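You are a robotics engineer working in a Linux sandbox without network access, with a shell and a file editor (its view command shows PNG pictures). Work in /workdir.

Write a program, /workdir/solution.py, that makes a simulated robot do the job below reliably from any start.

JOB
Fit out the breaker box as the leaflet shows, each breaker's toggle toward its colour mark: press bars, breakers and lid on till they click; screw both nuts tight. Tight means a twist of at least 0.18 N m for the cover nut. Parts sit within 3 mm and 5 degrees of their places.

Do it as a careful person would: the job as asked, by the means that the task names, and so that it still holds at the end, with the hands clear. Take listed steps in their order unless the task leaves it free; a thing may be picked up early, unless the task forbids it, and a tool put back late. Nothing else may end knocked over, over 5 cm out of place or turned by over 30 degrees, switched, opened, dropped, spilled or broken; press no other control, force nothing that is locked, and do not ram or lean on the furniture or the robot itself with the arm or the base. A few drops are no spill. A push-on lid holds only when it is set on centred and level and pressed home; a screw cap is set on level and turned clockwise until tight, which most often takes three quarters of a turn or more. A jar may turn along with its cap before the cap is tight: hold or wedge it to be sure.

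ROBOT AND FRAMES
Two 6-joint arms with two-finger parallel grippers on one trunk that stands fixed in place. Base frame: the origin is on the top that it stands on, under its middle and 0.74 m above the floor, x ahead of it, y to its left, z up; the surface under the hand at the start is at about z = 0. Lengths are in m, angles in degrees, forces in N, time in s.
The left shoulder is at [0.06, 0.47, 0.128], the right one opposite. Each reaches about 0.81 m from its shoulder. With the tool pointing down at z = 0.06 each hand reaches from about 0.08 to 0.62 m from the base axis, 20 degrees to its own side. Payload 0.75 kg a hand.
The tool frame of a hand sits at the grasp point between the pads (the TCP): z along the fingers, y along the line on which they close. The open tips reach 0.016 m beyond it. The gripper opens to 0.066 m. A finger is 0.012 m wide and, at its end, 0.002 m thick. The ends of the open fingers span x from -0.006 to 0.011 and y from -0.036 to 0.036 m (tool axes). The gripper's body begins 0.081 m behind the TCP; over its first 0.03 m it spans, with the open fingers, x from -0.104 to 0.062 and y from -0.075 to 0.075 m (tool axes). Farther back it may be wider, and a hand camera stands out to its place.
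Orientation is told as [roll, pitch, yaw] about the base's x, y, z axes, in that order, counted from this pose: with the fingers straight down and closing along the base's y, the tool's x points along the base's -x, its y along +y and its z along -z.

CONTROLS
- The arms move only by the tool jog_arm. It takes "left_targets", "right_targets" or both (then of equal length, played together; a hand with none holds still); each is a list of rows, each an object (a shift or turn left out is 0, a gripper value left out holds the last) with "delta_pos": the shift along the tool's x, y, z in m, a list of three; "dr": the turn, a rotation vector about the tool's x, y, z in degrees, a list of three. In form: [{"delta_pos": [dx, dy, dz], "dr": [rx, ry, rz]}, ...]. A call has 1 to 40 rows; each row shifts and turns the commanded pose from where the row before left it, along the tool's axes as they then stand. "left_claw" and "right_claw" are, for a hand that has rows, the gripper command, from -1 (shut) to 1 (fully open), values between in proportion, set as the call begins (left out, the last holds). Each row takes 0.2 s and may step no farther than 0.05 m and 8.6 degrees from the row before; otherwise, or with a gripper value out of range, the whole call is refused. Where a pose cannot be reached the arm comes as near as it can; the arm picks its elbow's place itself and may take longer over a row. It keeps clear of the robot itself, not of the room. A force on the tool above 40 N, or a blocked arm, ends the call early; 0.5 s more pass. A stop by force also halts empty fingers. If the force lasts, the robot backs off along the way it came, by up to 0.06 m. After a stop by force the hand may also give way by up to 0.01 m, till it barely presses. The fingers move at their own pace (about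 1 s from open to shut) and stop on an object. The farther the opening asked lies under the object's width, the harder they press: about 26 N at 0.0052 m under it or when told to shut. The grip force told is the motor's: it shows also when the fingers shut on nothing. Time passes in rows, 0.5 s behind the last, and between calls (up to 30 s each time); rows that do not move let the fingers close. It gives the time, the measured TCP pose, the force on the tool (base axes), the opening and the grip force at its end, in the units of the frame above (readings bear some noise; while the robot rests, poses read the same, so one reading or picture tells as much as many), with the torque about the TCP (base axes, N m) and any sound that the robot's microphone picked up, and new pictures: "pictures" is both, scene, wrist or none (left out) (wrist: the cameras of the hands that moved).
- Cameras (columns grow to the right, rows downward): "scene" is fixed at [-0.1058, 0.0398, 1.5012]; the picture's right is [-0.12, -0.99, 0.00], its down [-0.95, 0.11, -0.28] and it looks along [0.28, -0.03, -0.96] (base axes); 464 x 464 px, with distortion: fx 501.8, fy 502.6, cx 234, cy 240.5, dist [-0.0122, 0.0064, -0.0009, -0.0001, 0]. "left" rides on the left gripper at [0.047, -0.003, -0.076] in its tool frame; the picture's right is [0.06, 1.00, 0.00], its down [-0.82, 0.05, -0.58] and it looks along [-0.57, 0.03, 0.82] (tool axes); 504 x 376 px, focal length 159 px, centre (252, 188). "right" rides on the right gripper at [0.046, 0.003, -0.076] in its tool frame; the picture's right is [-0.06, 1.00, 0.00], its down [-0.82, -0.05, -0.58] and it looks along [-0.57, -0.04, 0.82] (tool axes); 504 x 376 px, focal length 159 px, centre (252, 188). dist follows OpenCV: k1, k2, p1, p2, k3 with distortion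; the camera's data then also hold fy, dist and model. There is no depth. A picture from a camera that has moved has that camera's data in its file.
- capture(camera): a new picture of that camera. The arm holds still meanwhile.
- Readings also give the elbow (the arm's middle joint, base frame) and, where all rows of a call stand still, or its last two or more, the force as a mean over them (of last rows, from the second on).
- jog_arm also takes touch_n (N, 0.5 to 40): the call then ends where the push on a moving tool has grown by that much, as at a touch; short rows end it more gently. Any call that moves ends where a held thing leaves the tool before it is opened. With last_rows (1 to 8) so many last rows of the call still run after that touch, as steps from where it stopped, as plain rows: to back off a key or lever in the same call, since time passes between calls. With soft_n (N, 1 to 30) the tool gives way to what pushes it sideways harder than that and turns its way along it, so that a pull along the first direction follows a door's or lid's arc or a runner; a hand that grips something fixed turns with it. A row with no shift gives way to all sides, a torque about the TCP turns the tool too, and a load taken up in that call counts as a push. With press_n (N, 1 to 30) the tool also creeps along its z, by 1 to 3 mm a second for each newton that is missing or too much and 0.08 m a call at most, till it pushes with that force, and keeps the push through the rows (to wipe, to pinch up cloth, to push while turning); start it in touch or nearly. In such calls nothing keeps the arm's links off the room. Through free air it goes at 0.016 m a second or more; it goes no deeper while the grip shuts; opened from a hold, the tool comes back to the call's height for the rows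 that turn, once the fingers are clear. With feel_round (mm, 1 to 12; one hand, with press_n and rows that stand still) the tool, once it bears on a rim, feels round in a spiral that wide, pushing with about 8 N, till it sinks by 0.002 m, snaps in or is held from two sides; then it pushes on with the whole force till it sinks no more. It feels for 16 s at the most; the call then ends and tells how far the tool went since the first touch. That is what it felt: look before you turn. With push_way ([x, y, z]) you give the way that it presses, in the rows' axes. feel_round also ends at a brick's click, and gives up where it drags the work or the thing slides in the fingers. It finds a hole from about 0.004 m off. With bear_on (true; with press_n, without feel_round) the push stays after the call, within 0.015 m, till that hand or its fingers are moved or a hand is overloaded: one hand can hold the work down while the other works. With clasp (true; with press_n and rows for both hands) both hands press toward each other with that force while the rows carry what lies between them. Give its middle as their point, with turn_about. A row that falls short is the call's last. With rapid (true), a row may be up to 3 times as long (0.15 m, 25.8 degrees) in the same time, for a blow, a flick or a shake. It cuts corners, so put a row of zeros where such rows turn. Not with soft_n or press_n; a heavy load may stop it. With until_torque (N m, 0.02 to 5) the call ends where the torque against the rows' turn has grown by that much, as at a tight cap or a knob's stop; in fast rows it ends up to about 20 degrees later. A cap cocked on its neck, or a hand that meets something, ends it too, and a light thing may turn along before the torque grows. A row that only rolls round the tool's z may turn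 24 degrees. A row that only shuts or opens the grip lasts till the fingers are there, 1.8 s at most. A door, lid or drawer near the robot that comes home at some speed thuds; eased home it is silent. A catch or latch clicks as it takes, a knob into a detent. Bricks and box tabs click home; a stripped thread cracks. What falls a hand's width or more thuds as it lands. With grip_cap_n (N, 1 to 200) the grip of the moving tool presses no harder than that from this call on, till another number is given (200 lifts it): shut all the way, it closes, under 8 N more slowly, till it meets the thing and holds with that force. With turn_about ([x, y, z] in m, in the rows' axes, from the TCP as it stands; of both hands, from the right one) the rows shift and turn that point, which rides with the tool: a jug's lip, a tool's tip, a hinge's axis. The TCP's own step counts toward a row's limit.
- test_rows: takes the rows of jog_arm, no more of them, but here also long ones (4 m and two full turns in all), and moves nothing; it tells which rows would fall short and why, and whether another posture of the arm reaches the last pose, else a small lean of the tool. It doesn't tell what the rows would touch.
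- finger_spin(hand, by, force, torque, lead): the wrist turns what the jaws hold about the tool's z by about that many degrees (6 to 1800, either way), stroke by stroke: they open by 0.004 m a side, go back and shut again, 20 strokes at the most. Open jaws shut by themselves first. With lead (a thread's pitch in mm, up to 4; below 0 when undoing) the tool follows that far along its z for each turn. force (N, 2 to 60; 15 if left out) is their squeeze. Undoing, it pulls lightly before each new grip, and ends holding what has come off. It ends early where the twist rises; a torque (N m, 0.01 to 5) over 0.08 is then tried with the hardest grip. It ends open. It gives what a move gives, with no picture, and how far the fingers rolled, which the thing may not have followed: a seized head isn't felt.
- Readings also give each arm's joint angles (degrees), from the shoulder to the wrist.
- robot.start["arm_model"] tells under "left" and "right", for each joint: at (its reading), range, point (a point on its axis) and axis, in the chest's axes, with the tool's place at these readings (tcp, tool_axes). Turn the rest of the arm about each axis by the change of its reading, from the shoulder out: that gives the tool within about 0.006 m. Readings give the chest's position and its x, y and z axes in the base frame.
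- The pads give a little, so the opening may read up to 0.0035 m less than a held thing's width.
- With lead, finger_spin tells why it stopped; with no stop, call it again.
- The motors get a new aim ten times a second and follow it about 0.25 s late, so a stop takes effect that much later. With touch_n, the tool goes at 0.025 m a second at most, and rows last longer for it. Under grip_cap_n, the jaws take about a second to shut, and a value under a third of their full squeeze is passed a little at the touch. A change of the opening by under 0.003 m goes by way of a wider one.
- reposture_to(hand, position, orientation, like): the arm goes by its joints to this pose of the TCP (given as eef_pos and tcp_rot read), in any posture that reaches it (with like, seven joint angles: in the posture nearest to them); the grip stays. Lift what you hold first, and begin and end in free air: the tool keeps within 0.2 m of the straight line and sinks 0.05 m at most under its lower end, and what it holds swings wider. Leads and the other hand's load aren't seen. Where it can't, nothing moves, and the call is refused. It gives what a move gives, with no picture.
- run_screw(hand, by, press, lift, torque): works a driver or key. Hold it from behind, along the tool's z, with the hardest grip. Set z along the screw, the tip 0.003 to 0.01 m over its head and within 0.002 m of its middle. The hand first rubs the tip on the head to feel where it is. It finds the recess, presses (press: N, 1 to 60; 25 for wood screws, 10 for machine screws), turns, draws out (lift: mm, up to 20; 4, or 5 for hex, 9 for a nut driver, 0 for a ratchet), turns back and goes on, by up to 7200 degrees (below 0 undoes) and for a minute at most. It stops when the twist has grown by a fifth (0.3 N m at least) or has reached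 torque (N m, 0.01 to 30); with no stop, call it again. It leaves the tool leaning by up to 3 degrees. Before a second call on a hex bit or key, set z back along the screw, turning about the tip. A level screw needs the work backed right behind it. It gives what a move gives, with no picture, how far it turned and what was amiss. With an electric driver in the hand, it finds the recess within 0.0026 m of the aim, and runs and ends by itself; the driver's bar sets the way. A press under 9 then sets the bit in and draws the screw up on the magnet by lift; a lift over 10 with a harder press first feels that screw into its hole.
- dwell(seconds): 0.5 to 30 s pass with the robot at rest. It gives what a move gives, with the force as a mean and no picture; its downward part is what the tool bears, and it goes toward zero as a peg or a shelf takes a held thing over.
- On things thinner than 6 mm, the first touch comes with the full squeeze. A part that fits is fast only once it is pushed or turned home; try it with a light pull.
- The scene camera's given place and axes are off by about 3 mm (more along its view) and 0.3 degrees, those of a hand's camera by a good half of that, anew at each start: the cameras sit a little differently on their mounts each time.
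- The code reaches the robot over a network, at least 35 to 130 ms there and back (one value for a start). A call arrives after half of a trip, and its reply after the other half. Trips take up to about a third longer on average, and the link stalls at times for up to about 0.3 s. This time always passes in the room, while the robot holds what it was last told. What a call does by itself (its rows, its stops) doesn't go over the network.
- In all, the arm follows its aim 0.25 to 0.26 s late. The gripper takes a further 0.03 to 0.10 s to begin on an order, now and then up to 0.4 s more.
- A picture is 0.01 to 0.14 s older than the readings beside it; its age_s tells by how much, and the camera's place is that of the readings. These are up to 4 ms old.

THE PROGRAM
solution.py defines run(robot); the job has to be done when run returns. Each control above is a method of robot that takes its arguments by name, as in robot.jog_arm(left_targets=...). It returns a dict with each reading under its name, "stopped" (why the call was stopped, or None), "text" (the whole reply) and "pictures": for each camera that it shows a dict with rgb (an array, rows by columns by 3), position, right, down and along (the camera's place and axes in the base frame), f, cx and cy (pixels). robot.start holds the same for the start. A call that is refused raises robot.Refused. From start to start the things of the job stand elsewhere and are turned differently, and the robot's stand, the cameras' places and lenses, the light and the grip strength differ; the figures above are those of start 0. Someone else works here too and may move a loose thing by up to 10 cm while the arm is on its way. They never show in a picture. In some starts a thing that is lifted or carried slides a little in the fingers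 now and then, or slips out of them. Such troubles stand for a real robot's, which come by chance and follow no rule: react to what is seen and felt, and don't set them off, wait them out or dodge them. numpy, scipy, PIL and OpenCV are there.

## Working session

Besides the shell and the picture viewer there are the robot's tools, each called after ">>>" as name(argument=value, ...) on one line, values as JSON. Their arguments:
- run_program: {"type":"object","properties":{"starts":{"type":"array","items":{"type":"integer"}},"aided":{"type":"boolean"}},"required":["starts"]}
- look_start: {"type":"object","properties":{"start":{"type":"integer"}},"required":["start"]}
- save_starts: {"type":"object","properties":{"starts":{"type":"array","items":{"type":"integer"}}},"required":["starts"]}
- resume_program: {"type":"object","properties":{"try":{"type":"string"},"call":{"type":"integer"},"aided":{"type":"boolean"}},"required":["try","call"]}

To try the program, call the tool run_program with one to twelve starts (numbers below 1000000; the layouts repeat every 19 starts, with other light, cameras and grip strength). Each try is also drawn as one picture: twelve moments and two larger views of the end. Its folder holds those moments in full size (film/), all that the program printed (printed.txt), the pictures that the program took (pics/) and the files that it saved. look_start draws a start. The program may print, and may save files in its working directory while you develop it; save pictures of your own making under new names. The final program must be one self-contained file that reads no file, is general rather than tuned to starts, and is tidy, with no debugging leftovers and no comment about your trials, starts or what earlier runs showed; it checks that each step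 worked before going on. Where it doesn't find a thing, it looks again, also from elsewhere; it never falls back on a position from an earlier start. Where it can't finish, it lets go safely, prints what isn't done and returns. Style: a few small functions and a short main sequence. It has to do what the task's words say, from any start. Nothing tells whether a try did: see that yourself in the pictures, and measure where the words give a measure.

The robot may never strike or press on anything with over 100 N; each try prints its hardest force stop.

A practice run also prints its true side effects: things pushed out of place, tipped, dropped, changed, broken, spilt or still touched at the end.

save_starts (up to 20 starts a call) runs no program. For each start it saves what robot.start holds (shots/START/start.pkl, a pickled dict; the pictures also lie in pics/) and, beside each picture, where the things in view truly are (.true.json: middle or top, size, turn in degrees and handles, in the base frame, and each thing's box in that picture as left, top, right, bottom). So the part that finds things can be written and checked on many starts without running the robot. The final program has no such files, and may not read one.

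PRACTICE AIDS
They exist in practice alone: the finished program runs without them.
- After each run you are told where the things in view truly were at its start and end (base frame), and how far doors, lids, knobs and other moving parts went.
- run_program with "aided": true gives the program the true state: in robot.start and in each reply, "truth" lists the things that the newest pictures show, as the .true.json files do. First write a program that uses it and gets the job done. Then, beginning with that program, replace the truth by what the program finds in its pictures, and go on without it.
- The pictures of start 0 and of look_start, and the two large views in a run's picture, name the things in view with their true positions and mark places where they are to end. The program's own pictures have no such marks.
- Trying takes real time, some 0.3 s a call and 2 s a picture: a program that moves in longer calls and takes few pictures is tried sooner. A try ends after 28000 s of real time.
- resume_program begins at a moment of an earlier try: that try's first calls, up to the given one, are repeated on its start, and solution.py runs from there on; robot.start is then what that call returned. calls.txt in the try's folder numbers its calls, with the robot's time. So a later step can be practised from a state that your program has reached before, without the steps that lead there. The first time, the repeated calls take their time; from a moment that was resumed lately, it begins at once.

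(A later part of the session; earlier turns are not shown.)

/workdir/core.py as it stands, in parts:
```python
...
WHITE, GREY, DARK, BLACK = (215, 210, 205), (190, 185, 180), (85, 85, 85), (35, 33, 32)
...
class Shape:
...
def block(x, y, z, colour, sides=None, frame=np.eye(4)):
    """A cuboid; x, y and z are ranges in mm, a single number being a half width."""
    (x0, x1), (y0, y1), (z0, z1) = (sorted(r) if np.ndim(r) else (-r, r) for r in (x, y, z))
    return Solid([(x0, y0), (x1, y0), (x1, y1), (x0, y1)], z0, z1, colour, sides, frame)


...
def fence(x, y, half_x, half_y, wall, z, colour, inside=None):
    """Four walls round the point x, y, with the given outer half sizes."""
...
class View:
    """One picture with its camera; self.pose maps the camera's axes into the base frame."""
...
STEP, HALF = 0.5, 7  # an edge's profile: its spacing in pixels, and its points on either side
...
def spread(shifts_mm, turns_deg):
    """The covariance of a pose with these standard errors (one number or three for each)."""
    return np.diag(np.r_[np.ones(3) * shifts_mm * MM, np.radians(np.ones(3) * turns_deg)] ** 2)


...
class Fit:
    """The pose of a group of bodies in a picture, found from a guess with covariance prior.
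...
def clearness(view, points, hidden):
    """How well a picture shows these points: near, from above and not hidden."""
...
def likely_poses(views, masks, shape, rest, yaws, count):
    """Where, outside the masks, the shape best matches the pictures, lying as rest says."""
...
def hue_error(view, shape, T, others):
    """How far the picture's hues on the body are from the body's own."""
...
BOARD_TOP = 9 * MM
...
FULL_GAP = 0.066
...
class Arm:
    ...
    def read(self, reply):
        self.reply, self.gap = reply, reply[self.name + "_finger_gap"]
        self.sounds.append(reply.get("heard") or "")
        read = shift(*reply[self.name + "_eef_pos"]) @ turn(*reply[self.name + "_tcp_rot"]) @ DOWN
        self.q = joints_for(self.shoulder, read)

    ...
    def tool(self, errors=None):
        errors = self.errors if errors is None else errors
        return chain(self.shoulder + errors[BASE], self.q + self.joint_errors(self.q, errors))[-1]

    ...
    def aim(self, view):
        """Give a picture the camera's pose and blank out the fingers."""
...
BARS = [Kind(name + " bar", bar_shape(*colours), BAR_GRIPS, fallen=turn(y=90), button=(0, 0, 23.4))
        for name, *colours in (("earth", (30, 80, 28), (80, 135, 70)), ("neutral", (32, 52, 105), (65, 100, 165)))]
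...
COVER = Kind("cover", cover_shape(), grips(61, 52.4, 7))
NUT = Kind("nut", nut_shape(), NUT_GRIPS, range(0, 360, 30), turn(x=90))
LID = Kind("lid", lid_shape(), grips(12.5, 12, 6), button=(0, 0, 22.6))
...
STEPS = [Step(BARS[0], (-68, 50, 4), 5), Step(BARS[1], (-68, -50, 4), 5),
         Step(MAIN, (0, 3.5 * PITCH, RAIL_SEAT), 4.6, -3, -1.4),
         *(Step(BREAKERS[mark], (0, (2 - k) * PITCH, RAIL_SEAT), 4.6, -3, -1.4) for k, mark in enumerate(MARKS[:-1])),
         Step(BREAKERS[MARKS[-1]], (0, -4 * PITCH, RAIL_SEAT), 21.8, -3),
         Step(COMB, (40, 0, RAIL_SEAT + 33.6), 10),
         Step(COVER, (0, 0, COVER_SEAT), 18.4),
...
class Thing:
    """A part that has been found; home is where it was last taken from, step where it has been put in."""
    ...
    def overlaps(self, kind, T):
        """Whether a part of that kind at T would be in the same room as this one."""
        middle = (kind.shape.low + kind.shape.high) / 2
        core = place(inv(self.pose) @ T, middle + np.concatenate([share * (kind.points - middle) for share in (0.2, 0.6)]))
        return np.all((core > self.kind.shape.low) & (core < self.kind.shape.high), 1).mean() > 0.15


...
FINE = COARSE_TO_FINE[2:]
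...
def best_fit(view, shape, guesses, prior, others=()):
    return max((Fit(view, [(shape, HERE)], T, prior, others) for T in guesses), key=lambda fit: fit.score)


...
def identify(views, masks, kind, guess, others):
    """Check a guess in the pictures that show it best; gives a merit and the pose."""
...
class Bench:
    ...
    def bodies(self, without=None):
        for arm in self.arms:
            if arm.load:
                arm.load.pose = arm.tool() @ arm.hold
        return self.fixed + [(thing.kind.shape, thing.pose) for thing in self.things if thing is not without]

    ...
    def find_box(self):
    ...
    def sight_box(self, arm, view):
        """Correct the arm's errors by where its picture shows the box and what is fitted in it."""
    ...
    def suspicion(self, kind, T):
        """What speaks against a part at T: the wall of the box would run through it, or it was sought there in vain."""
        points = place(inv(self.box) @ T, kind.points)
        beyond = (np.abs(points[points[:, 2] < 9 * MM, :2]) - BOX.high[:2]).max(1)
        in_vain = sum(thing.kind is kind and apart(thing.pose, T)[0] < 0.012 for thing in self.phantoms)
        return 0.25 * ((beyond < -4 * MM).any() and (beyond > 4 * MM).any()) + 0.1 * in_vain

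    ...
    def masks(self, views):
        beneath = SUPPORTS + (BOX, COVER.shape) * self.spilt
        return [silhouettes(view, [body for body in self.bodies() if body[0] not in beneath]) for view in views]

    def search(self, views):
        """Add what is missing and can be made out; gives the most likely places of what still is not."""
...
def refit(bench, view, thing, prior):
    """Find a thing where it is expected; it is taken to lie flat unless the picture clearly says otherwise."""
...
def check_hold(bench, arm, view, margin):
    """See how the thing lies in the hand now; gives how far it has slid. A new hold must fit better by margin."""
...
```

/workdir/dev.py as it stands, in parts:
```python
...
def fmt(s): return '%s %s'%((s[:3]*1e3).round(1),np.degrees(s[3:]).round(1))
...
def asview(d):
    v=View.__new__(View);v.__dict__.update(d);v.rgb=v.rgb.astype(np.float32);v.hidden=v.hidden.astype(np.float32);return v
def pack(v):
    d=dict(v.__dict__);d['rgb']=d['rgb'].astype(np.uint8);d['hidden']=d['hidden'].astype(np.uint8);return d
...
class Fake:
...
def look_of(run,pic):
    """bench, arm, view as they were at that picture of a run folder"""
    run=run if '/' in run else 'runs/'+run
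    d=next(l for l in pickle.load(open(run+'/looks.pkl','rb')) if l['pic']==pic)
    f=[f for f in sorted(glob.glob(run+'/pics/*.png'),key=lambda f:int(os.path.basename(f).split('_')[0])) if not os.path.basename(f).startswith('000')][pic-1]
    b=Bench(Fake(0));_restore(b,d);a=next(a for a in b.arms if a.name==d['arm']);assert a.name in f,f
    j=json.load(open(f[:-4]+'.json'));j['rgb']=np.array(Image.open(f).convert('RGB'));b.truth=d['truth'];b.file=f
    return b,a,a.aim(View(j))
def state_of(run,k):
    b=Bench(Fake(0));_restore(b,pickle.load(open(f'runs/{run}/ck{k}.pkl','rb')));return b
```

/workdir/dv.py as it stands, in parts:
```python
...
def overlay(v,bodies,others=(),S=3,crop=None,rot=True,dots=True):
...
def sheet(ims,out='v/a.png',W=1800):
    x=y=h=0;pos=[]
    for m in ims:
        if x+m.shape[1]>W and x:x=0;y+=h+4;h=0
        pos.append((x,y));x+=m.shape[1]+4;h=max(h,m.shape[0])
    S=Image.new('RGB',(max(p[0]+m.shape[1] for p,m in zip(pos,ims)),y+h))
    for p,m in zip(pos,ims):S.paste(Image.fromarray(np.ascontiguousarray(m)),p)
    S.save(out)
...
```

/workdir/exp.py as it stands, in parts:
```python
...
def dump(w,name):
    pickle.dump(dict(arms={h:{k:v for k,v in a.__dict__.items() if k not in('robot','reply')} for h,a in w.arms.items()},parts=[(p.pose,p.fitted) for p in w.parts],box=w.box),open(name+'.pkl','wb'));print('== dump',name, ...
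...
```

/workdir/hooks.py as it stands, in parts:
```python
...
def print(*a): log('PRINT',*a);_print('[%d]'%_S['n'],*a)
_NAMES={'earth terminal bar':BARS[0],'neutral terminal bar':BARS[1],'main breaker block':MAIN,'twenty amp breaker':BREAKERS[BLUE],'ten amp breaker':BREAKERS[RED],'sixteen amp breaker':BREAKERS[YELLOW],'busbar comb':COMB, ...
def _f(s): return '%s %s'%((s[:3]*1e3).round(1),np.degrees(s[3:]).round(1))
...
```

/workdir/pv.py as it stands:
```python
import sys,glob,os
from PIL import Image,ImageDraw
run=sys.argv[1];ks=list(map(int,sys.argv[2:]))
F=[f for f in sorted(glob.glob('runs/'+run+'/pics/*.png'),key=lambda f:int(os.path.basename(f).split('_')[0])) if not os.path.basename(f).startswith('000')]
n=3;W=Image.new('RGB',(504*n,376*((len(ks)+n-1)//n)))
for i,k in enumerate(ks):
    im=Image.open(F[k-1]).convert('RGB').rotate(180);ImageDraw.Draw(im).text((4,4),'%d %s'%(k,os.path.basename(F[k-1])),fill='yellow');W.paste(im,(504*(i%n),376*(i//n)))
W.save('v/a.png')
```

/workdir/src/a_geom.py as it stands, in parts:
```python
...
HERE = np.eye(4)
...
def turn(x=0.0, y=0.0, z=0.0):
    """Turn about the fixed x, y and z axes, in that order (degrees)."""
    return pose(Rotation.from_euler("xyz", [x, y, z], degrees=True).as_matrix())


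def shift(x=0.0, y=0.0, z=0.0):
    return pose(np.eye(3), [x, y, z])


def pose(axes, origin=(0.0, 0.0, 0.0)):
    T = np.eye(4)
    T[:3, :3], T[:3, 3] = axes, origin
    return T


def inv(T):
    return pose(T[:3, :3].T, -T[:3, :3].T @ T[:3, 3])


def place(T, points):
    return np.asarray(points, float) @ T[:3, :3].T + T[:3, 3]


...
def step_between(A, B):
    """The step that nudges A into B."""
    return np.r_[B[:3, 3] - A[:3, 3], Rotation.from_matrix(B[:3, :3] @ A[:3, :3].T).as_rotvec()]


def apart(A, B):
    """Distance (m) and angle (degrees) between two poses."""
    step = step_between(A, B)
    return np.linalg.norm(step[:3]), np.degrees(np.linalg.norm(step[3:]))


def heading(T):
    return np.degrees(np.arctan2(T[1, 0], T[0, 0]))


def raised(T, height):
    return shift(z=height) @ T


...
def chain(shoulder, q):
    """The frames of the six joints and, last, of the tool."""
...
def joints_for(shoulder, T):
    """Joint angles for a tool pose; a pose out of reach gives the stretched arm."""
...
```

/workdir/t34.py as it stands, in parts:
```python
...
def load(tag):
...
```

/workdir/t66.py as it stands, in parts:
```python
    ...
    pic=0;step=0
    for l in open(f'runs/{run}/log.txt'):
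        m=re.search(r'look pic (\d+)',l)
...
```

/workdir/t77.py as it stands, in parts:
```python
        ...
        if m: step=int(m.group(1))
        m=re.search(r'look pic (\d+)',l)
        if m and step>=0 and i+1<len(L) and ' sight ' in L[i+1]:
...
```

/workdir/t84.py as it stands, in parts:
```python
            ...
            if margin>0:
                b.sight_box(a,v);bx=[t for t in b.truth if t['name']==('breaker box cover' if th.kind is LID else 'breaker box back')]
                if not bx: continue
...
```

```bash
cd /workdir; cat dv.py | sed -n '/def overlay/,/def relocate/p'; grep -n "ident lid\|STOCK lid" runs/030_start102/log.txt runs/028_start83/log.txt runs/027_start64/log.txt runs/027_start67/log.txt runs/029_start92/log.txt | cut -c1-200; grep "look pic" runs/030_start102/log.txt | head -36 | cut -c1-100
```

```text
def overlay(v,bodies,others=(),S=3,crop=None,rot=True,dots=True):
    im=cv2.resize(v.rgb,None,fx=S,fy=S,interpolation=cv2.INTER_CUBIC).clip(0,255).astype(np.uint8)
    f=edge_matches(v,list(bodies),list(others),2,1.,2.)
    if f is not None:
        uv=v.project(f[0])[0]
        for (a,b),c in zip((uv+.5)*S,f[2][:,f[2].shape[1]//2]):
            if dots: im[int(b)-1:int(b)+1,int(a)-1:int(a)+1]=(0,255,0) if c>.4 else (255,0,255)
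        if crop=='auto': crop=(*np.maximum(uv.min(0)-12,0).astype(int),*(uv.max(0)+12).astype(int))
    if crop and crop!='auto': im=im[crop[1]*S:crop[3]*S,crop[0]*S:crop[2]*S]
    return im[::-1,::-1] if rot else im
def render(v,bodies):
    uv=np.stack(np.meshgrid(np.arange(v.size[0]),np.arange(v.size[1])),-1).astype(float)
    return cast(v,bodies,uv)[0].clip(0,255).astype(np.uint8)
def sheet(ims,out='v/a.png',W=1800):
    x=y=h=0;pos=[]
    for m in ims:
        if x+m.shape[1]>W and x:x=0;y+=h+4;h=0
        pos.append((x,y));x+=m.shape[1]+4;h=max(h,m.shape[0])
    S=Image.new('RGB',(max(p[0]+m.shape[1] for p,m in zip(pos,ims)),y+h))
    for p,m in zip(pos,ims):S.paste(Image.fromarray(np.ascontiguousarray(m)),p)
    S.save(out)
def relocate(v,T_fit,T_true): v.pose=T_true@inv(T_fit)@v.pose
runs/030_start102/log.txt:94:[69 119]   ident lid 0.28 [479.5 267.2   6.4] yaw 175.9 tilt 2.1
runs/030_start102/log.txt:95:[69 119]   ident lid 0.17 [389.1 497.4   7. ] yaw 174.4 tilt 1.6
runs/030_start102/log.txt:96:[69 119]   ident lid 0.21 [383.2 470.7   7.2] yaw 174.7 tilt 2.5
runs/030_start102/log.txt:116:      STOCK lid [479.5 267.2  10.9] yaw 175.9 tilt 2.1 | true-est [-7.3  5.5 -1.2] yaw -4 tilt 0
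runs/028_start83/log.txt:94:[69 118]   ident lid 0.30 [473.8 276.5   9.1] yaw 175.8 tilt 2.8
runs/028_start83/log.txt:95:[69 118]   ident lid 0.20 [383.1 502.7   7. ] yaw 174.2 tilt 2.6
runs/028_start83/log.txt:113:      STOCK lid [473.8 276.5  13.6] yaw 175.8 tilt 2.8 | true-est [-1.7 -4.1 -3.9] yaw -4 tilt 0
runs/027_start64/log.txt:95:[69 122]   ident lid 0.29 [475.6 277.6   9.4] yaw 175.6 tilt 2.7
runs/027_start64/log.txt:96:[69 122]   ident lid 0.17 [385.1 509.5   6.8] yaw 173.8 tilt 1.7
runs/027_start64/log.txt:114:      STOCK lid [475.6 277.6  13.4] yaw 175.6 tilt 2.7 | true-est [-3.4 -5.1 -3.7] yaw -4 tilt 0
runs/027_start67/log.txt:99:[69 121]   ident lid 0.33 [327.9 243.9   8.5] yaw 90.0 tilt 0.6
runs/027_start67/log.txt:100:[69 121]   ident lid 0.14 [302.2 244.6  10.3] yaw 89.9 tilt 0.2
runs/027_start67/log.txt:119:      STOCK lid [327.9 243.9  10. ] yaw 90.0 tilt 0.6 | true-est [-2.8 -6.9 -0.3] yaw 90 tilt 0
runs/027_start67/log.txt:930:      STOCK lid [327.9 243.9  10. ] yaw 90.0 tilt 0.6 | true-est [-4.8 -3.9 -0.3] yaw 90 tilt 0
runs/029_start92/log.txt:97:[69 123]   ident lid 0.35 [372.4 138.7   7.5] yaw 90.2 tilt 0.5
runs/029_start92/log.txt:98:[69 123]   ident lid 0.15 [347.9 139.1   7.9] yaw 90.2 tilt 0.9
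runs/029_start92/log.txt:99:[69 123]   ident lid 0.16 [285.1 139.    7.8] yaw 89.8 tilt 1.2
runs/029_start92/log.txt:117:      STOCK lid [372.4 138.7   9.6] yaw 90.2 tilt 0.5 | true-est [ 2.7 -1.6  0.1] yaw 90 tilt 0
[5 12]  look pic 2 left [345.3  40.7 128.3] yaw 180.0 tilt 9.8
[7 16]  look pic 3 left [319.4  37.1 129.1] yaw 90.4 tilt 19.7
[9 22]  look pic 4 left [332.4  91.1 109.1] yaw -100.2 tilt 25.1
[11 26]  look pic 5 left [295.   58.9 120.6] yaw -170.9 tilt 31.0
[14 35]  look pic 6 right [349.4  -0.7 126.4] yaw 179.9 tilt 9.5
[16 40]  look pic 7 right [319.9   6.5 129.4] yaw -89.5 tilt 19.6
[18 46]  look pic 8 right [332.1 -46.5 111.5] yaw 100.3 tilt 25.5
[20 50]  look pic 9 right [296.8 -16.3 120.1] yaw 171.2 tilt 31.4
[22 55]  look pic 10 right [238.1   6.7 147. ] yaw -89.9 tilt 0.3
[24 58]  look pic 11 right [468.4   7.  147.9] yaw -87.8 tilt 22.7
[26 60]  look pic 12 right [ 470.4 -105.   145.7] yaw -89.8 tilt 0.7
[28 62]  look pic 13 right [ 242.1 -105.6  147.1] yaw -89.8 tilt 0.6
[30 65]  look pic 14 right [ 239.1 -215.8  148.6] yaw -89.9 tilt 0.6
[32 68]  look pic 15 right [ 469.2 -215.2  150.5] yaw -89.8 tilt 0.4
[34 70]  look pic 16 right [ 468.9 -324.1  146. ] yaw -89.8 tilt 0.6
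[36 72]  look pic 17 right [ 240.1 -327.6  149.5] yaw -90.1 tilt 0.6
[38 75]  look pic 18 right [ 237.2 -433.8  148.8] yaw -89.8 tilt 0.4
[40 78]  look pic 19 right [ 469.  -433.8  150.3] yaw -89.7 tilt 0.1
[42 80]  look pic 20 right [ 469.2 -544.8  150.3] yaw -89.8 tilt 0.2
[44 82]  look pic 21 right [ 240.2 -543.8  146.2] yaw -90.2 tilt 0.6
[47 91]  look pic 22 left [238.6  38.8 145.4] yaw 90.0 tilt 0.8
[49 94]  look pic 23 left [469.3  35.  149.7] yaw 88.6 tilt 13.8
[51 96]  look pic 24 left [469.9 144.7 147.7] yaw 89.8 tilt 0.2
[53 99]  look pic 25 left [237.6 146.7 150.5] yaw 89.8 tilt 0.6
[55 101]  look pic 26 left [241.4 257.5 149.5] yaw 90.2 tilt 0.5
[57 104]  look pic 27 left [470.3 254.6 151.4] yaw 89.9 tilt 0.5
[59 106]  look pic 28 left [469.8 366.3 148.4] yaw 89.7 tilt 0.4
[61 109]  look pic 29 left [239.9 365.5 148. ] yaw 90.1 tilt 0.5
[63 111]  look pic 30 left [238.6 477.1 147.6] yaw 90.1 tilt 0.5
[65 114]  look pic 31 left [469.9 476.9 150.8] yaw 90.0 tilt 0.2
[67 116]  look pic 32 left [469.6 584.1 149.4] yaw 89.7 tilt 0.1
[69 119]  look pic 33 left [240.9 583.4 149.8] yaw 90.1 tilt 0.6
[72 158]  look pic 34 right [444.3 -54.1  81.7] yaw -95.1 tilt 15.4
[74 160]  look pic 35 right [443.  -41.8  83.4] yaw -94.5 tilt 14.4
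[79 164]  look pic 36 right [445.2 -40.8  58.5] yaw -94.3 tilt 15.1
[84 171]  look pic 37 right [443.2 -39.6  87.1] yaw -94.7 tilt 15.1
```

```bash
cd /workdir; cat > t91.py <<'E'
from dev import *
run=sys.argv[1];ims=[]
b,a,v=look_of(run,40);lid=next(t for t in b.things if t.kind is LID)
for p in map(int,sys.argv[2:]):
    b2,a,v=look_of(run,p);others=b.bodies(lid)
    f=best_fit(v,LID.shape,[lid.pose,shift(*lid.pose[:2,3],.009)@turn(z=heading(lid.pose))],spread((4,4,3),5),others)
    print(p,'%.2f'%f.score,f.count,fmt(step_between(lid.pose,f.pose)),'hue %.2f'%hue_error(v,LID.shape,f.pose,others),'clear %.2f'%clearness(v,place(lid.pose,LID.points[::3])[None],v.hidden).mean())
    ims+=[overlay(v,[(LID.shape,f.pose)],others,3,'auto',dots=d) for d in (0,1)]
sheet(ims)
E
python3 t91.py 030_start102 24 26 27 28 29 31
```

```text
24 0.23 154 [-1.2  2.4 -1.9] [ 4.4 -0.3  0. ] hue 0.03 clear 0.21
26 0.57 401 [ 0.5  2.7 -0.9] [ 1.7 -0.7 -0. ] hue 0.04 clear 0.01
27 0.30 398 [-0.3  2.1 -1.1] [-0.2 -0.  -0.1] hue 0.03 clear 0.38
28 0.32 339 [ 0.9  1.2 -0.1] [ 1.  -0.   0.1] hue 0.03 clear 0.16
29 0.64 134 [ 1.1  2.6 -0.3] [ 1.9 -1.8  0.4] hue 0.03 clear 0.01
31 0.39 233 [ 2.2 -0.   0.3] [1.  0.  0.1] hue 0.04 clear 0.03
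```

View /workdir/v/a.png

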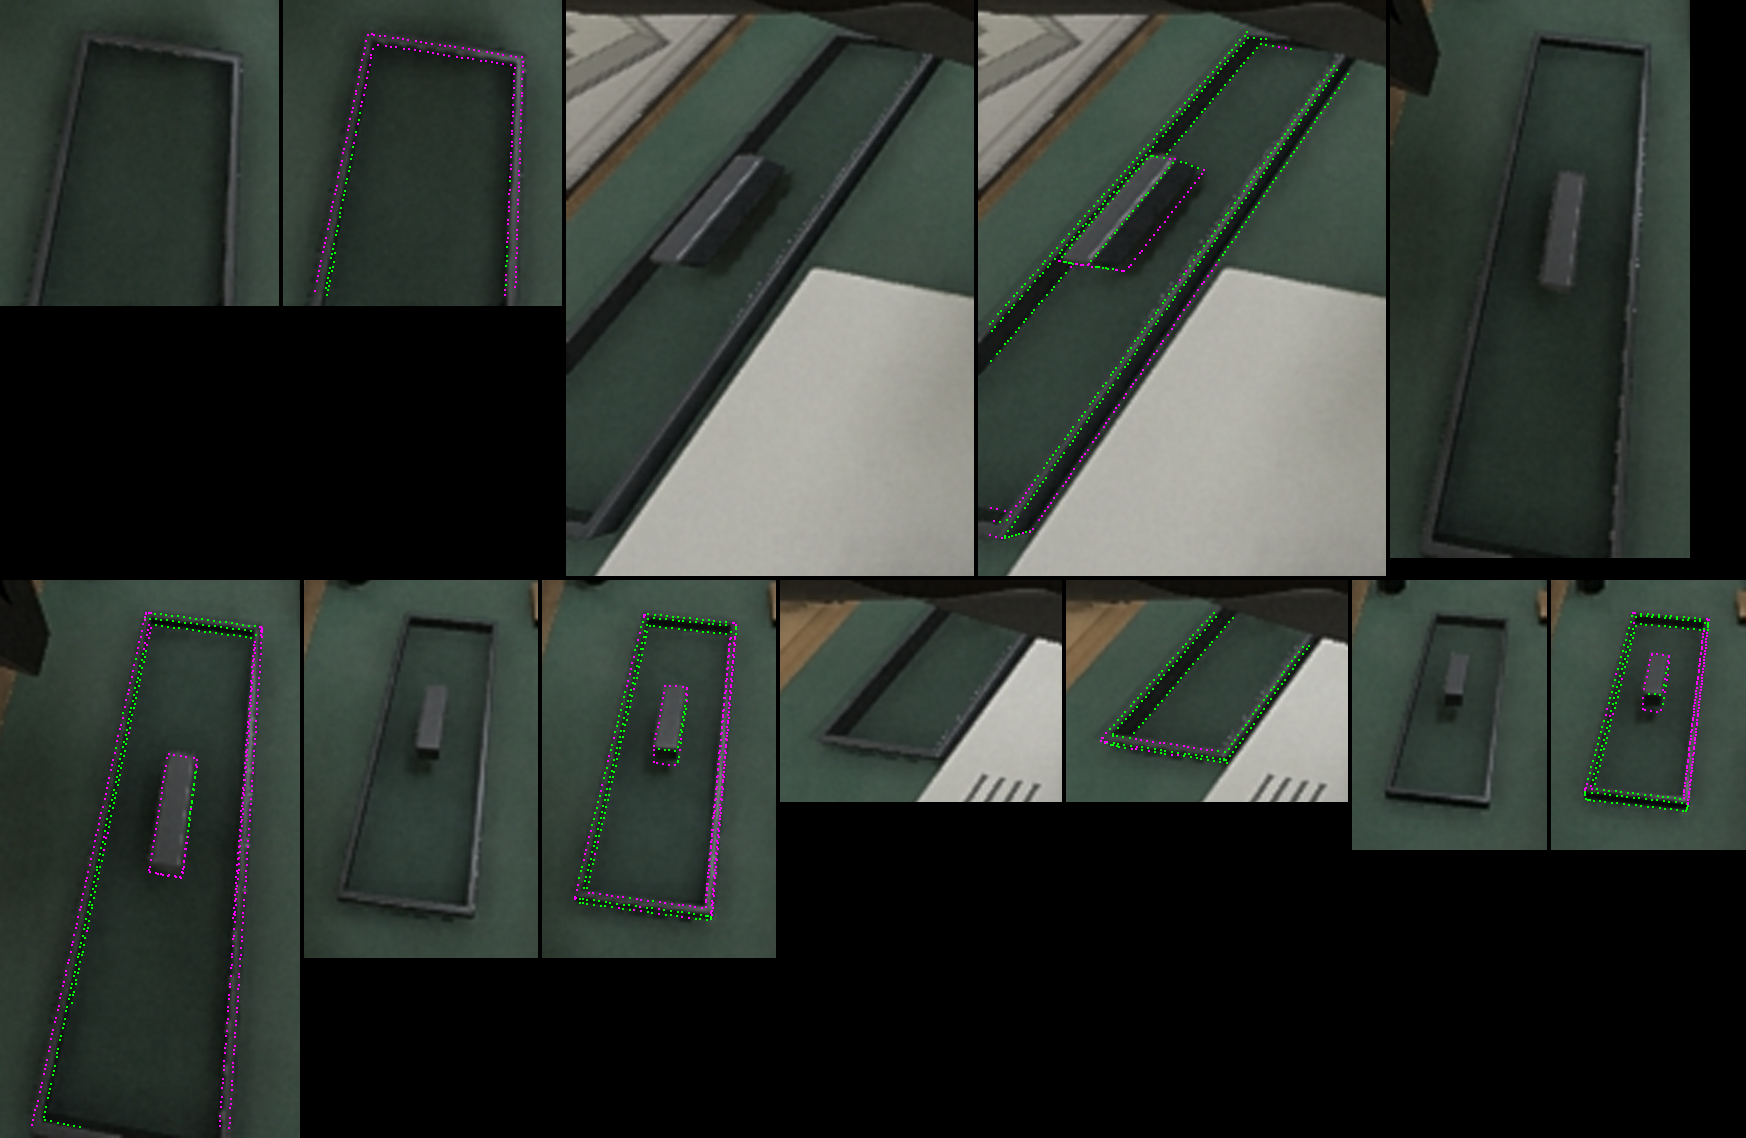

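```bash
cd /workdir; cat > replay.py <<'E'
from dev import *
class Rep:
    """offline bench for an unaided run folder"""
    def __init__(s,run,n):
        s.F=[f for f in sorted(glob.glob('runs/'+run+'/pics/*.png'),key=lambda f:int(os.path.basename(f).split('_')[0])) if not os.path.basename(f).startswith('000')]
        fk=Fake(n);s.b=b=Bench(fk);s.mount={}
        for a in b.arms:
            s.mount[a.name]=inv(chain(a.shoulder,a.q)[-1])@View(fk.start['pictures'][a.name]).pose;a.move=lambda *x,**k:None
        fk.capture=lambda camera:{'pictures':{'scene':s.pic(1)}}
        b.find_box()
        for k in range(2,10): a,v=s.look(k);b.sight_box(a,v)
    def pic(s,k):
        f=s.F[k-1];j=json.load(open(f[:-4]+'.json'));j['rgb']=np.array(Image.open(f).convert('RGB'));return j
    def look(s,k,gap=FULL_GAP):
        a=next(a for a in s.b.arms if a.name in s.F[k-1]);v=View(s.pic(k));a.q=joints_for(a.shoulder,v.pose@inv(s.mount[a.name]));a.gap=gap
        return a,a.aim(v)
E
cat > t92.py <<'E'
from replay import *
R=Rep('031_start121',121);b=R.b
for st in STEPS[:-1]:
    t=Thing(st.kind,b.box@st.seat);t.step=st;b.things.append(t)
for k in (183,188): a,v=R.look(k);print(b.sight_box(a,v))
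for name,ks in (('near',range(187,193)),('near+close',range(187,197)),('all',range(187,221)),('fresh',range(225,249)),('3',range(298,306)),('4',range(298,334))):
    views=[R.look(k)[1] for k in ks];masks=b.masks(views)
    G=likely_poses(views,masks,LID.shape,raised(HERE,.7*BOARD_TOP),180,8)
    print(name)
    for T in G[:8]:
        m,P=identify(views,masks,LID,T,b.bodies())
        if m>.1: print('  ',[g is T for g in G].index(True),'%.2f'%m,(P[:3,3]*1e3).round(0),round(heading(P)))
E
time python3 t92.py
```

```text
True
True
near
   0 0.23 [485. 267.   9.] 172
   4 0.24 [243.  94.   5.] -176
near+close
   0 0.20 [482. 268.  11.] 172
   5 0.24 [243.  94.   5.] -176
   6 0.21 [378.  91.   7.] -180
all
   0 0.23 [482. 268.  11.] 172
fresh
   0 0.24 [483. 268.  11.] 172
3
   0 0.27 [426. 296.   8.] 168
   5 0.26 [241.  94.   6.] -177
4
   1 0.17 [429. 294.   9.] 168
real	0m41.348s
user	0m59.699s
sys	0m0.968s
```

```bash
cd /workdir; cmp solution.py old/sol_031.py && echo "solution.py = the 031 version"; ls drops.txt resume.txt probe.txt 2>/dev/null; python3 pv.py 031_start121 296 297 300 302 303 304
```

```text
solution.py = the 031 version
```

View /workdir/v/a.png

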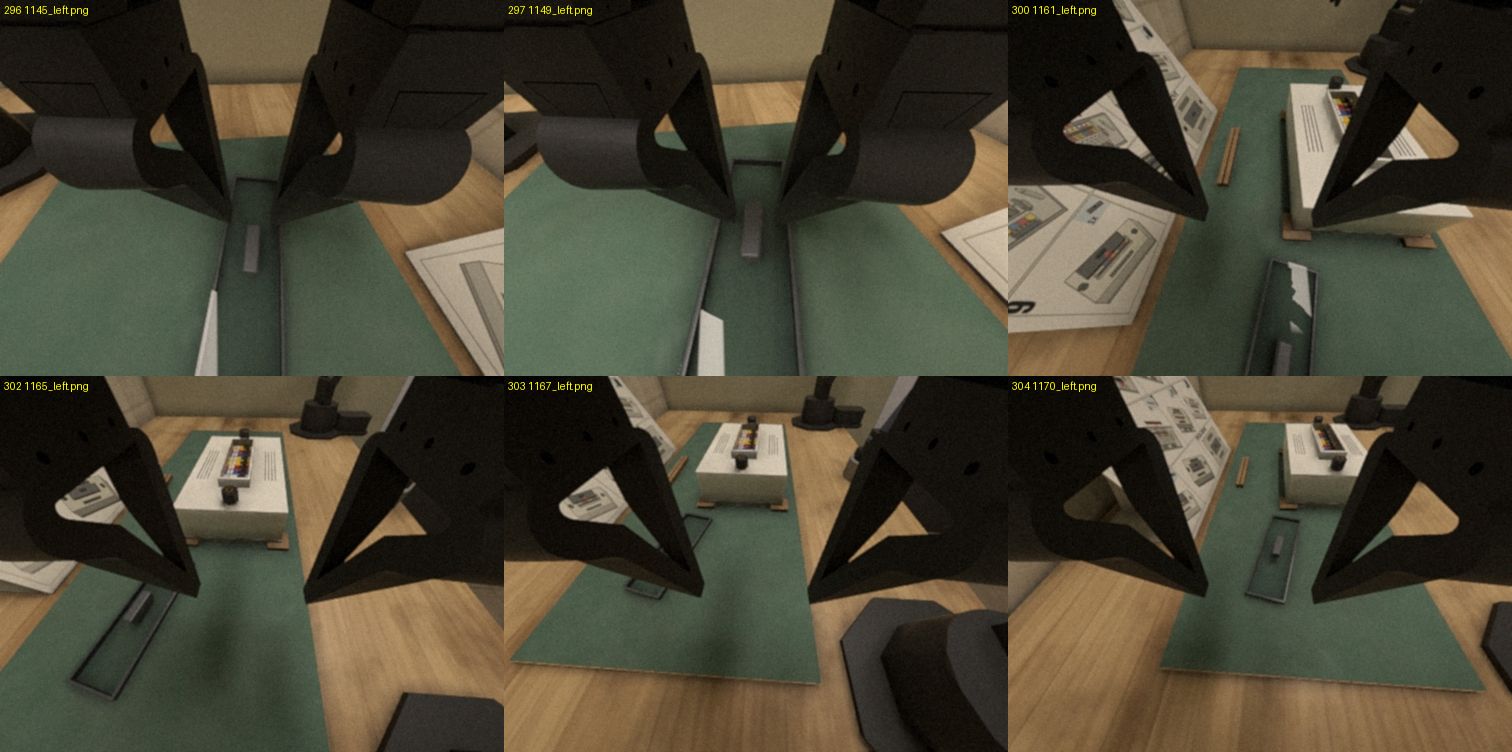

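```bash
cd /workdir; cat > t93.py <<'E'
# dataset for the lid: survey views + known bodies + true pose
from replay import *
D=[]
for run in sorted(os.path.basename(f) for f in glob.glob('runs/02[789]_*')+glob.glob('runs/030_*')):
    n=int(run.split('start')[1])
    if not (n%19 in (7,10,16) or run.startswith('030')): continue
    L=pickle.load(open(f'runs/{run}/looks.pkl','rb'));b=state_of(run,0);lid=next((t for t in b.things if t.kind is LID),None)
    if not lid: continue
    views=[look_of(run,p)[2] for p in range(22,34)] if L[20]['arm']=='left' else []
    if not views or L[20]['pic']!=22: continue
    b.things.remove(lid);D.append((run,n,[pack(v) for v in views],run,lid.pose))
pickle.dump(D,open('lidset.pkl','wb'));print(len(D),[d[0] for d in D])
E
python3 t93.py; cat > t94.py <<'E'
from replay import *
import multiprocessing as mp
cv2.setNumThreads(1)
def cases():
    for run,n,views,_,P in pickle.load(open('lidset.pkl','rb')):
        b=state_of(run,0);b.things=[t for t in b.things if t.kind is not LID and t.kind not in BARS and t.kind is not NUT]
        yield run,b,[asview(v) for v in views],shift(*P[:2,3],.0063)@turn(z=heading(P))
    R=Rep('031_start121',121);b=R.b
    for st in STEPS[:-1]:
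        t=Thing(st.kind,b.box@st.seat);t.step=st;b.things.append(t)
    for k in (183,188): a,v=R.look(k);b.sight_box(a,v)
    for ks,P in ((range(187,193),(.483,.268,172)),(range(187,197),(.483,.268,172)),(range(225,249),(.483,.268,172)),(range(298,306),(.427,.295,168)),(range(298,334),(.427,.295,168))):
        yield '121',b,[R.look(k)[1] for k in ks],shift(*P[:2],.0063)@turn(z=P[2])
def mk(rim,side,top,hside):
    frame=fence(0,0,29.3,89,2.9,(0,7.2),rim)
    for w in frame: w.colours[2:]=side
    return Shape(*frame,block(5.8,19.8,(9,22.6),top,hside))
C=[(r,b,V,b.masks(V),P) for r,b,V,P in cases()]
def ev(var):
    LID.shape=mk(*var);return np.array([identify(V,M,LID,P,b.bodies())[0] for r,b,V,M,P in C])
if __name__=='__main__':
    g=lambda v:(v,v,v+2)
    VS=[(g(90),BLACK,g(105),BLACK),(g(90),BLACK,g(140),BLACK),(g(70),BLACK,g(140),BLACK),(g(110),BLACK,g(140),BLACK),((84,98,90),BLACK,g(140),BLACK),((84,98,90),g(50),g(140),g(50))]
    print([c[0][-3:] for c in C])
    with mp.Pool(2) as p:
        for v,m in zip(VS,p.imap(ev,VS)): print(v,'mean %.3f min %.2f'%(m.mean(),m.min()),(m*100).round().astype(int).tolist())
E
time OMP_NUM_THREADS=1 OPENBLAS_NUM_THREADS=1 python3 t94.py
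```

```text
18 ['027_start64', '027_start67', '028_start73', '028_start83', '029_start86', '029_start92', '030_start100', '030_start101', '030_start102', '030_start103', '030_start104', '030_start105', '030_start106', '030_start107', '030_start108', '030_start109', '030_start97', '030_start98']
['t64', 't67', 't73', 't83', 't86', 't92', '100', '101', '102', '103', '104', '105', '106', '107', '108', '109', 't97', 't98', '121', '121', '121', '121', '121']
((90, 90, 92), (35, 33, 32), (105, 105, 107), (35, 33, 32)) mean 0.358 min 0.15 [29, 33, 42, 30, 44, 35, 44, 43, 28, 46, 41, 43, 42, 48, 44, 39, 42, 42, 23, 19, 24, 26, 15]
((90, 90, 92), (35, 33, 32), (140, 140, 142), (35, 33, 32)) mean 0.369 min 0.19 [33, 34, 43, 28, 44, 36, 45, 44, 32, 47, 41, 43, 43, 49, 44, 40, 42, 42, 25, 21, 26, 29, 19]
((70, 70, 72), (35, 33, 32), (140, 140, 142), (35, 33, 32)) mean 0.293 min 0.18 [28, 26, 35, 25, 32, 32, 33, 31, 26, 37, 33, 28, 33, 37, 32, 30, 36, 34, 22, 19, 26, 22, 18]
((110, 110, 112), (35, 33, 32), (140, 140, 142), (35, 33, 32)) mean 0.479 min 0.31 [46, 40, 55, 49, 55, 43, 56, 54, 48, 54, 53, 54, 53, 57, 56, 51, 53, 53, 33, 36, 33, 38, 31]
((84, 98, 90), (35, 33, 32), (140, 140, 142), (35, 33, 32)) mean 0.479 min 0.32 [49, 39, 52, 47, 55, 42, 56, 54, 50, 57, 53, 53, 52, 54, 51, 49, 50, 54, 37, 36, 38, 42, 32]
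((84, 98, 90), (50, 50, 52), (140, 140, 142), (50, 50, 52)) mean 0.471 min 0.32 [49, 38, 51, 45, 55, 41, 56, 53, 49, 56, 51, 51, 51, 53, 50, 49, 50, 52, 36, 35, 37, 42, 32]
real	0m42.516s
user	1m8.154s
sys	0m0.830s
```

```bash
cd /workdir; sed -i 's/^    VS=.*/    VS=[(g(120),BLACK,g(140),BLACK),(g(135),BLACK,g(140),BLACK),(g(120),BLACK,g(170),BLACK),((108,116,112),BLACK,g(140),BLACK),((115,125,120),BLACK,(135,142,140),BLACK),(g(120),g(50),g(140),g(50)),(g(120),g(20),g(140),g(20)),(g(150),BLACK,g(150),BLACK)]/' t94.py; time OMP_NUM_THREADS=1 OPENBLAS_NUM_THREADS=1 python3 t94.py
```

```text
['t64', 't67', 't73', 't83', 't86', 't92', '100', '101', '102', '103', '104', '105', '106', '107', '108', '109', 't97', 't98', '121', '121', '121', '121', '121']
((120, 120, 122), (35, 33, 32), (140, 140, 142), (35, 33, 32)) mean 0.507 min 0.34 [51, 42, 57, 52, 58, 45, 59, 56, 53, 56, 57, 56, 55, 59, 59, 53, 55, 56, 36, 39, 36, 40, 34]
((135, 135, 137), (35, 33, 32), (140, 140, 142), (35, 33, 32)) mean 0.521 min 0.37 [54, 44, 58, 54, 59, 47, 60, 58, 54, 57, 58, 57, 55, 58, 59, 54, 57, 57, 39, 42, 39, 41, 37]
((120, 120, 122), (35, 33, 32), (170, 170, 172), (35, 33, 32)) mean 0.509 min 0.35 [52, 42, 58, 53, 58, 45, 59, 57, 53, 56, 57, 56, 55, 59, 59, 53, 56, 56, 37, 40, 36, 40, 35]
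((108, 116, 112), (35, 33, 32), (140, 140, 142), (35, 33, 32)) mean 0.502 min 0.33 [50, 42, 57, 54, 58, 44, 58, 56, 53, 56, 56, 55, 55, 59, 57, 53, 55, 55, 35, 38, 35, 40, 33]
((115, 125, 120), (35, 33, 32), (135, 142, 140), (35, 33, 32)) mean 0.521 min 0.35 [54, 43, 58, 56, 59, 47, 60, 58, 56, 57, 58, 56, 56, 60, 59, 55, 56, 57, 37, 41, 37, 41, 35]
((120, 120, 122), (50, 50, 52), (140, 140, 142), (50, 50, 52)) mean 0.502 min 0.34 [51, 42, 57, 52, 58, 45, 58, 56, 53, 55, 56, 55, 54, 58, 58, 54, 55, 55, 36, 39, 35, 39, 34]
((120, 120, 122), (20, 20, 22), (140, 140, 142), (20, 20, 22)) mean 0.503 min 0.34 [51, 42, 57, 53, 58, 45, 58, 56, 53, 56, 56, 55, 54, 58, 58, 54, 55, 55, 36, 39, 35, 39, 34]
((150, 150, 152), (35, 33, 32), (150, 150, 152), (35, 33, 32)) mean 0.523 min 0.38 [55, 44, 57, 55, 59, 48, 60, 58, 54, 56, 58, 57, 55, 58, 59, 54, 57, 56, 39, 43, 40, 41, 38]
real	0m56.418s
user	1m36.250s
sys	0m0.921s
```

```bash
cd /workdir; cat > t95.py <<'E'
from replay import *
import multiprocessing as mp,re,copy
cv2.setNumThreads(1)
def mk(rim,top):
    frame=fence(0,0,29.3,89,2.9,(0,7.2),rim)
    for w in frame: w.colours[2:]=BLACK
    return Shape(*frame,block(5.8,19.8,(9,22.6),top,BLACK))
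SH=[mk((90,90,92),(105,105,107)),mk((120,126,124),(140,142,142))]
def ev(run):
    txt=open(f'runs/{run}/log.txt').read();out=[]
    if '==== STEP 14' not in txt: return out
    L=txt[txt.index('==== STEP 14'):].splitlines();pic=None
    for l in L:
        m=re.search(r'look pic (\d+)',l)
        if m: pic=int(m[1])
        h=re.search(r'< check_hold m([-.\d]+)',l);r='refit lid' in l
        if not(h or r): continue
        row=[]
        for s in SH:
            LID.shape=s;b,a,v=look_of(run,pic);lid=next(t for t in b.things if t.kind is LID)
            tr=next((t for t in b.truth if t['name']=='window lid'),None);bx=next((t for t in b.truth if t['name']=='breaker box back'),None)
            if h:
                if float(h[1])>0: b.sight_box(a,v)
                check_hold(b,a,v,float(h[1]));P=a.tool()@a.hold;sc=Fit(v,[(s,HERE)],P,spread(.05,.1),b.bodies(lid),FINE).score
            else: sc=refit(b,v,lid,spread(4,4));P=lid.pose
            row.append((sc,P))
        e=[np.subtract(tr['centre'],place(P,[0,0,.0113]))*1e3 if tr else np.full(3,np.nan) for _,P in row]
        out.append((run,pic,'refit' if r else 'hold'+h[1],row[0][0],row[1][0],step_between(row[0][1],row[1][1]),e,[np.degrees(np.arccos(min(1,P[2,2]))) for _,P in row],tr and tr['tilt']))
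    return out
if __name__=='__main__':
    runs=sorted(os.path.basename(f) for f in glob.glob('runs/02[89]_*')+glob.glob('runs/030_*'))
    with mp.Pool(2) as p: R=[x for o in p.map(ev,runs) for x in o]
    pickle.dump(R,open('t95.pkl','wb'))
    for k in sorted({x[2] for x in R}):
        X=[x for x in R if x[2]==k];d=np.array([x[5] for x in X]);d=np.c_[d[:,:3]*1e3,np.degrees(d[:,3:])]
        print(k,len(X),'old',np.percentile([x[3] for x in X],[0,10,50]).round(2),'new',np.percentile([x[4] for x in X],[0,10,50]).round(2),'diff mean',d.mean(0).round(2),'rms',np.sqrt((d**2).mean(0)).round(2),'max',abs(d).max(0).round(1))
        print('    z err old/new',[(np.nanmean([x[6][i][2] for x in X]).round(2),np.nanstd([x[6][i][2] for x in X]).round(2)) for i in (0,1)],'tilt err',[np.sqrt(np.mean([(x[7][i]-x[8])**2 for x in X if x[8] is not None])).round(2) for i in (0,1)])
E
time OMP_NUM_THREADS=1 OPENBLAS_NUM_THREADS=1 python3 t95.py
```

```text
hold-0.05 36 old [0.35 0.38 0.43] new [0.33 0.38 0.44] diff mean [ 0.02 -0.    0.08  0.   -0.03  0.01] rms [0.04 0.01 0.09 0.02 0.07 0.02] max [0.1 0.  0.1 0.1 0.2 0. ]
    z err old/new [(np.float64(-0.56), np.float64(0.71)), (np.float64(-0.64), np.float64(0.71))] tilt err [np.float64(0.43), np.float64(0.41)]
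hold0.04 36 old [0.55 0.59 0.64] new [0.57 0.57 0.63] diff mean [ 0.  0.  0.  0. -0. -0.] rms [0.   0.01 0.01 0.   0.   0.  ] max [0. 0. 0. 0. 0. 0.]
    z err old/new [(np.float64(-0.77), np.float64(0.37)), (np.float64(-0.77), np.float64(0.37))] tilt err [np.float64(0.42), np.float64(0.42)]
hold0.07 31 old [0.37 0.42 0.48] new [0.36 0.44 0.48] diff mean [-0.   -0.01  0.01 -0.02 -0.    0.  ] rms [0.   0.03 0.04 0.04 0.01 0.  ] max [0.  0.1 0.1 0.2 0.  0. ]
    z err old/new [(np.float64(-0.72), np.float64(0.55)), (np.float64(-0.73), np.float64(0.57))] tilt err [np.float64(1.18), np.float64(1.19)]
hold0.12 36 old [0.45 0.47 0.52] new [0.45 0.47 0.53] diff mean [ 0.  0. -0.  0. -0. -0.] rms [0.   0.01 0.   0.   0.   0.  ] max [0. 0. 0. 0. 0. 0.]
    z err old/new [(np.float64(-0.69), np.float64(0.36)), (np.float64(-0.69), np.float64(0.36))] tilt err [np.float64(0.29), np.float64(0.29)]
refit 73 old [0.   0.33 0.41] new [0.   0.43 0.53] diff mean [ 0.04  0.01  0.12  0.01 -0.01  0.02] rms [0.19 0.17 0.21 0.06 0.09 0.05] max [1.5 1.1 1.3 0.4 0.5 0.2]
    z err old/new [(np.float64(0.08), np.float64(0.7)), (np.float64(-0.04), np.float64(0.75))] tilt err [np.float64(0.23), np.float64(0.22)]
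real	3m33.979s
user	6m14.046s
sys	0m13.760s
```

```bash
cd /workdir; cat > t96.py <<'E'
from t94 import *
SH=[mk((90,90,92),BLACK,(105,105,107),BLACK),mk((120,126,124),BLACK,(140,142,142),BLACK)]
def ev2(i):
    r,b,V,M,P=C[i];out=r[-3:]
    for s in SH:
        LID.shape=s;G=likely_poses(V,M,s,raised(HERE,.7*BOARD_TOP),180,8);tr=[];fa=[0];sh=[0]
        for k,T in enumerate(G):
            m,Q=identify(V,M,LID,T,b.bodies());m-=b.suspicion(LID,Q)
            if any(t.overlaps(LID,Q) for t in b.things if not(t.step and t.kind is COVER)): continue
            d=apart(P,Q)[0]
            (tr.append((k,round(m,2))) if d<.012 else sh.append(m) if d<.12 else fa.append(m))
        out+=' | true %s shifted %.2f false %.2f'%([(k,float(m)) for k,m in tr],max(sh),max(fa))
    return out
if __name__=='__main__':
    with mp.Pool(2) as p:
        for o in p.imap(ev2,range(len(C))): print(o)
E
time OMP_NUM_THREADS=1 OPENBLAS_NUM_THREADS=1 python3 t96.py
```

```text
t64 | true [(0, 0.29)] shifted 0.00 false 0.09 | true [] shifted 0.00 false 0.02
t67 | true [(0, 0.33)] shifted 0.19 false 0.09 | true [] shifted 0.00 false 0.00
t73 | true [(0, 0.42)] shifted 0.17 false 0.00 | true [] shifted 0.00 false 0.03
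t83 | true [(0, 0.3)] shifted 0.00 false 0.07 | true [] shifted 0.00 false 0.00
t86 | true [(0, 0.44)] shifted 0.20 false 0.04 | true [] shifted 0.09 false 0.00
t92 | true [(0, 0.35)] shifted 0.18 false 0.00 | true [] shifted 0.00 false 0.04
100 | true [(0, 0.44)] shifted 0.22 false 0.00 | true [] shifted 0.00 false 0.00
101 | true [(0, 0.43)] shifted 0.19 false 0.00 | true [] shifted 0.00 false 0.00
102 | true [(0, 0.28)] shifted 0.00 false 0.00 | true [] shifted 0.00 false 0.01
103 | true [(0, 0.46)] shifted 0.00 false 0.00 | true [] shifted 0.00 false 0.00
104 | true [(0, 0.41)] shifted 0.20 false 0.00 | true [] shifted 0.00 false 0.00
105 | true [(0, 0.43)] shifted 0.21 false 0.00 | true [] shifted 0.00 false 0.00
106 | true [(0, 0.42)] shifted 0.21 false 0.00 | true [] shifted 0.00 false 0.00
107 | true [(0, 0.48)] shifted 0.26 false 0.00 | true [] shifted 0.38 false 0.03
108 | true [(0, 0.44)] shifted 0.23 false 0.00 | true [] shifted 0.00 false 0.20
109 | true [(0, 0.4)] shifted 0.15 false 0.00 | true [] shifted 0.00 false 0.02
t97 | true [(0, 0.43)] shifted 0.21 false 0.00 | true [] shifted 0.00 false 0.00
t98 | true [(0, 0.42)] shifted 0.19 false 0.00 | true [] shifted 0.00 false 0.01
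121 | true [(0, 0.23)] shifted 0.07 false 0.09 | true [] shifted 0.00 false 0.00
121 | true [(0, 0.2)] shifted 0.03 false 0.00 | true [] shifted 0.00 false 0.00
121 | true [(0, 0.24)] shifted 0.00 false 0.00 | true [] shifted 0.00 false 0.00
121 | true [(0, 0.27)] shifted 0.00 false 0.01 | true [] shifted 0.00 false 0.00
121 | true [(1, 0.17)] shifted 0.06 false 0.04 | true [] shifted 0.00 false 0.00
real	1m48.335s
user	3m13.108s
sys	0m2.354s
```

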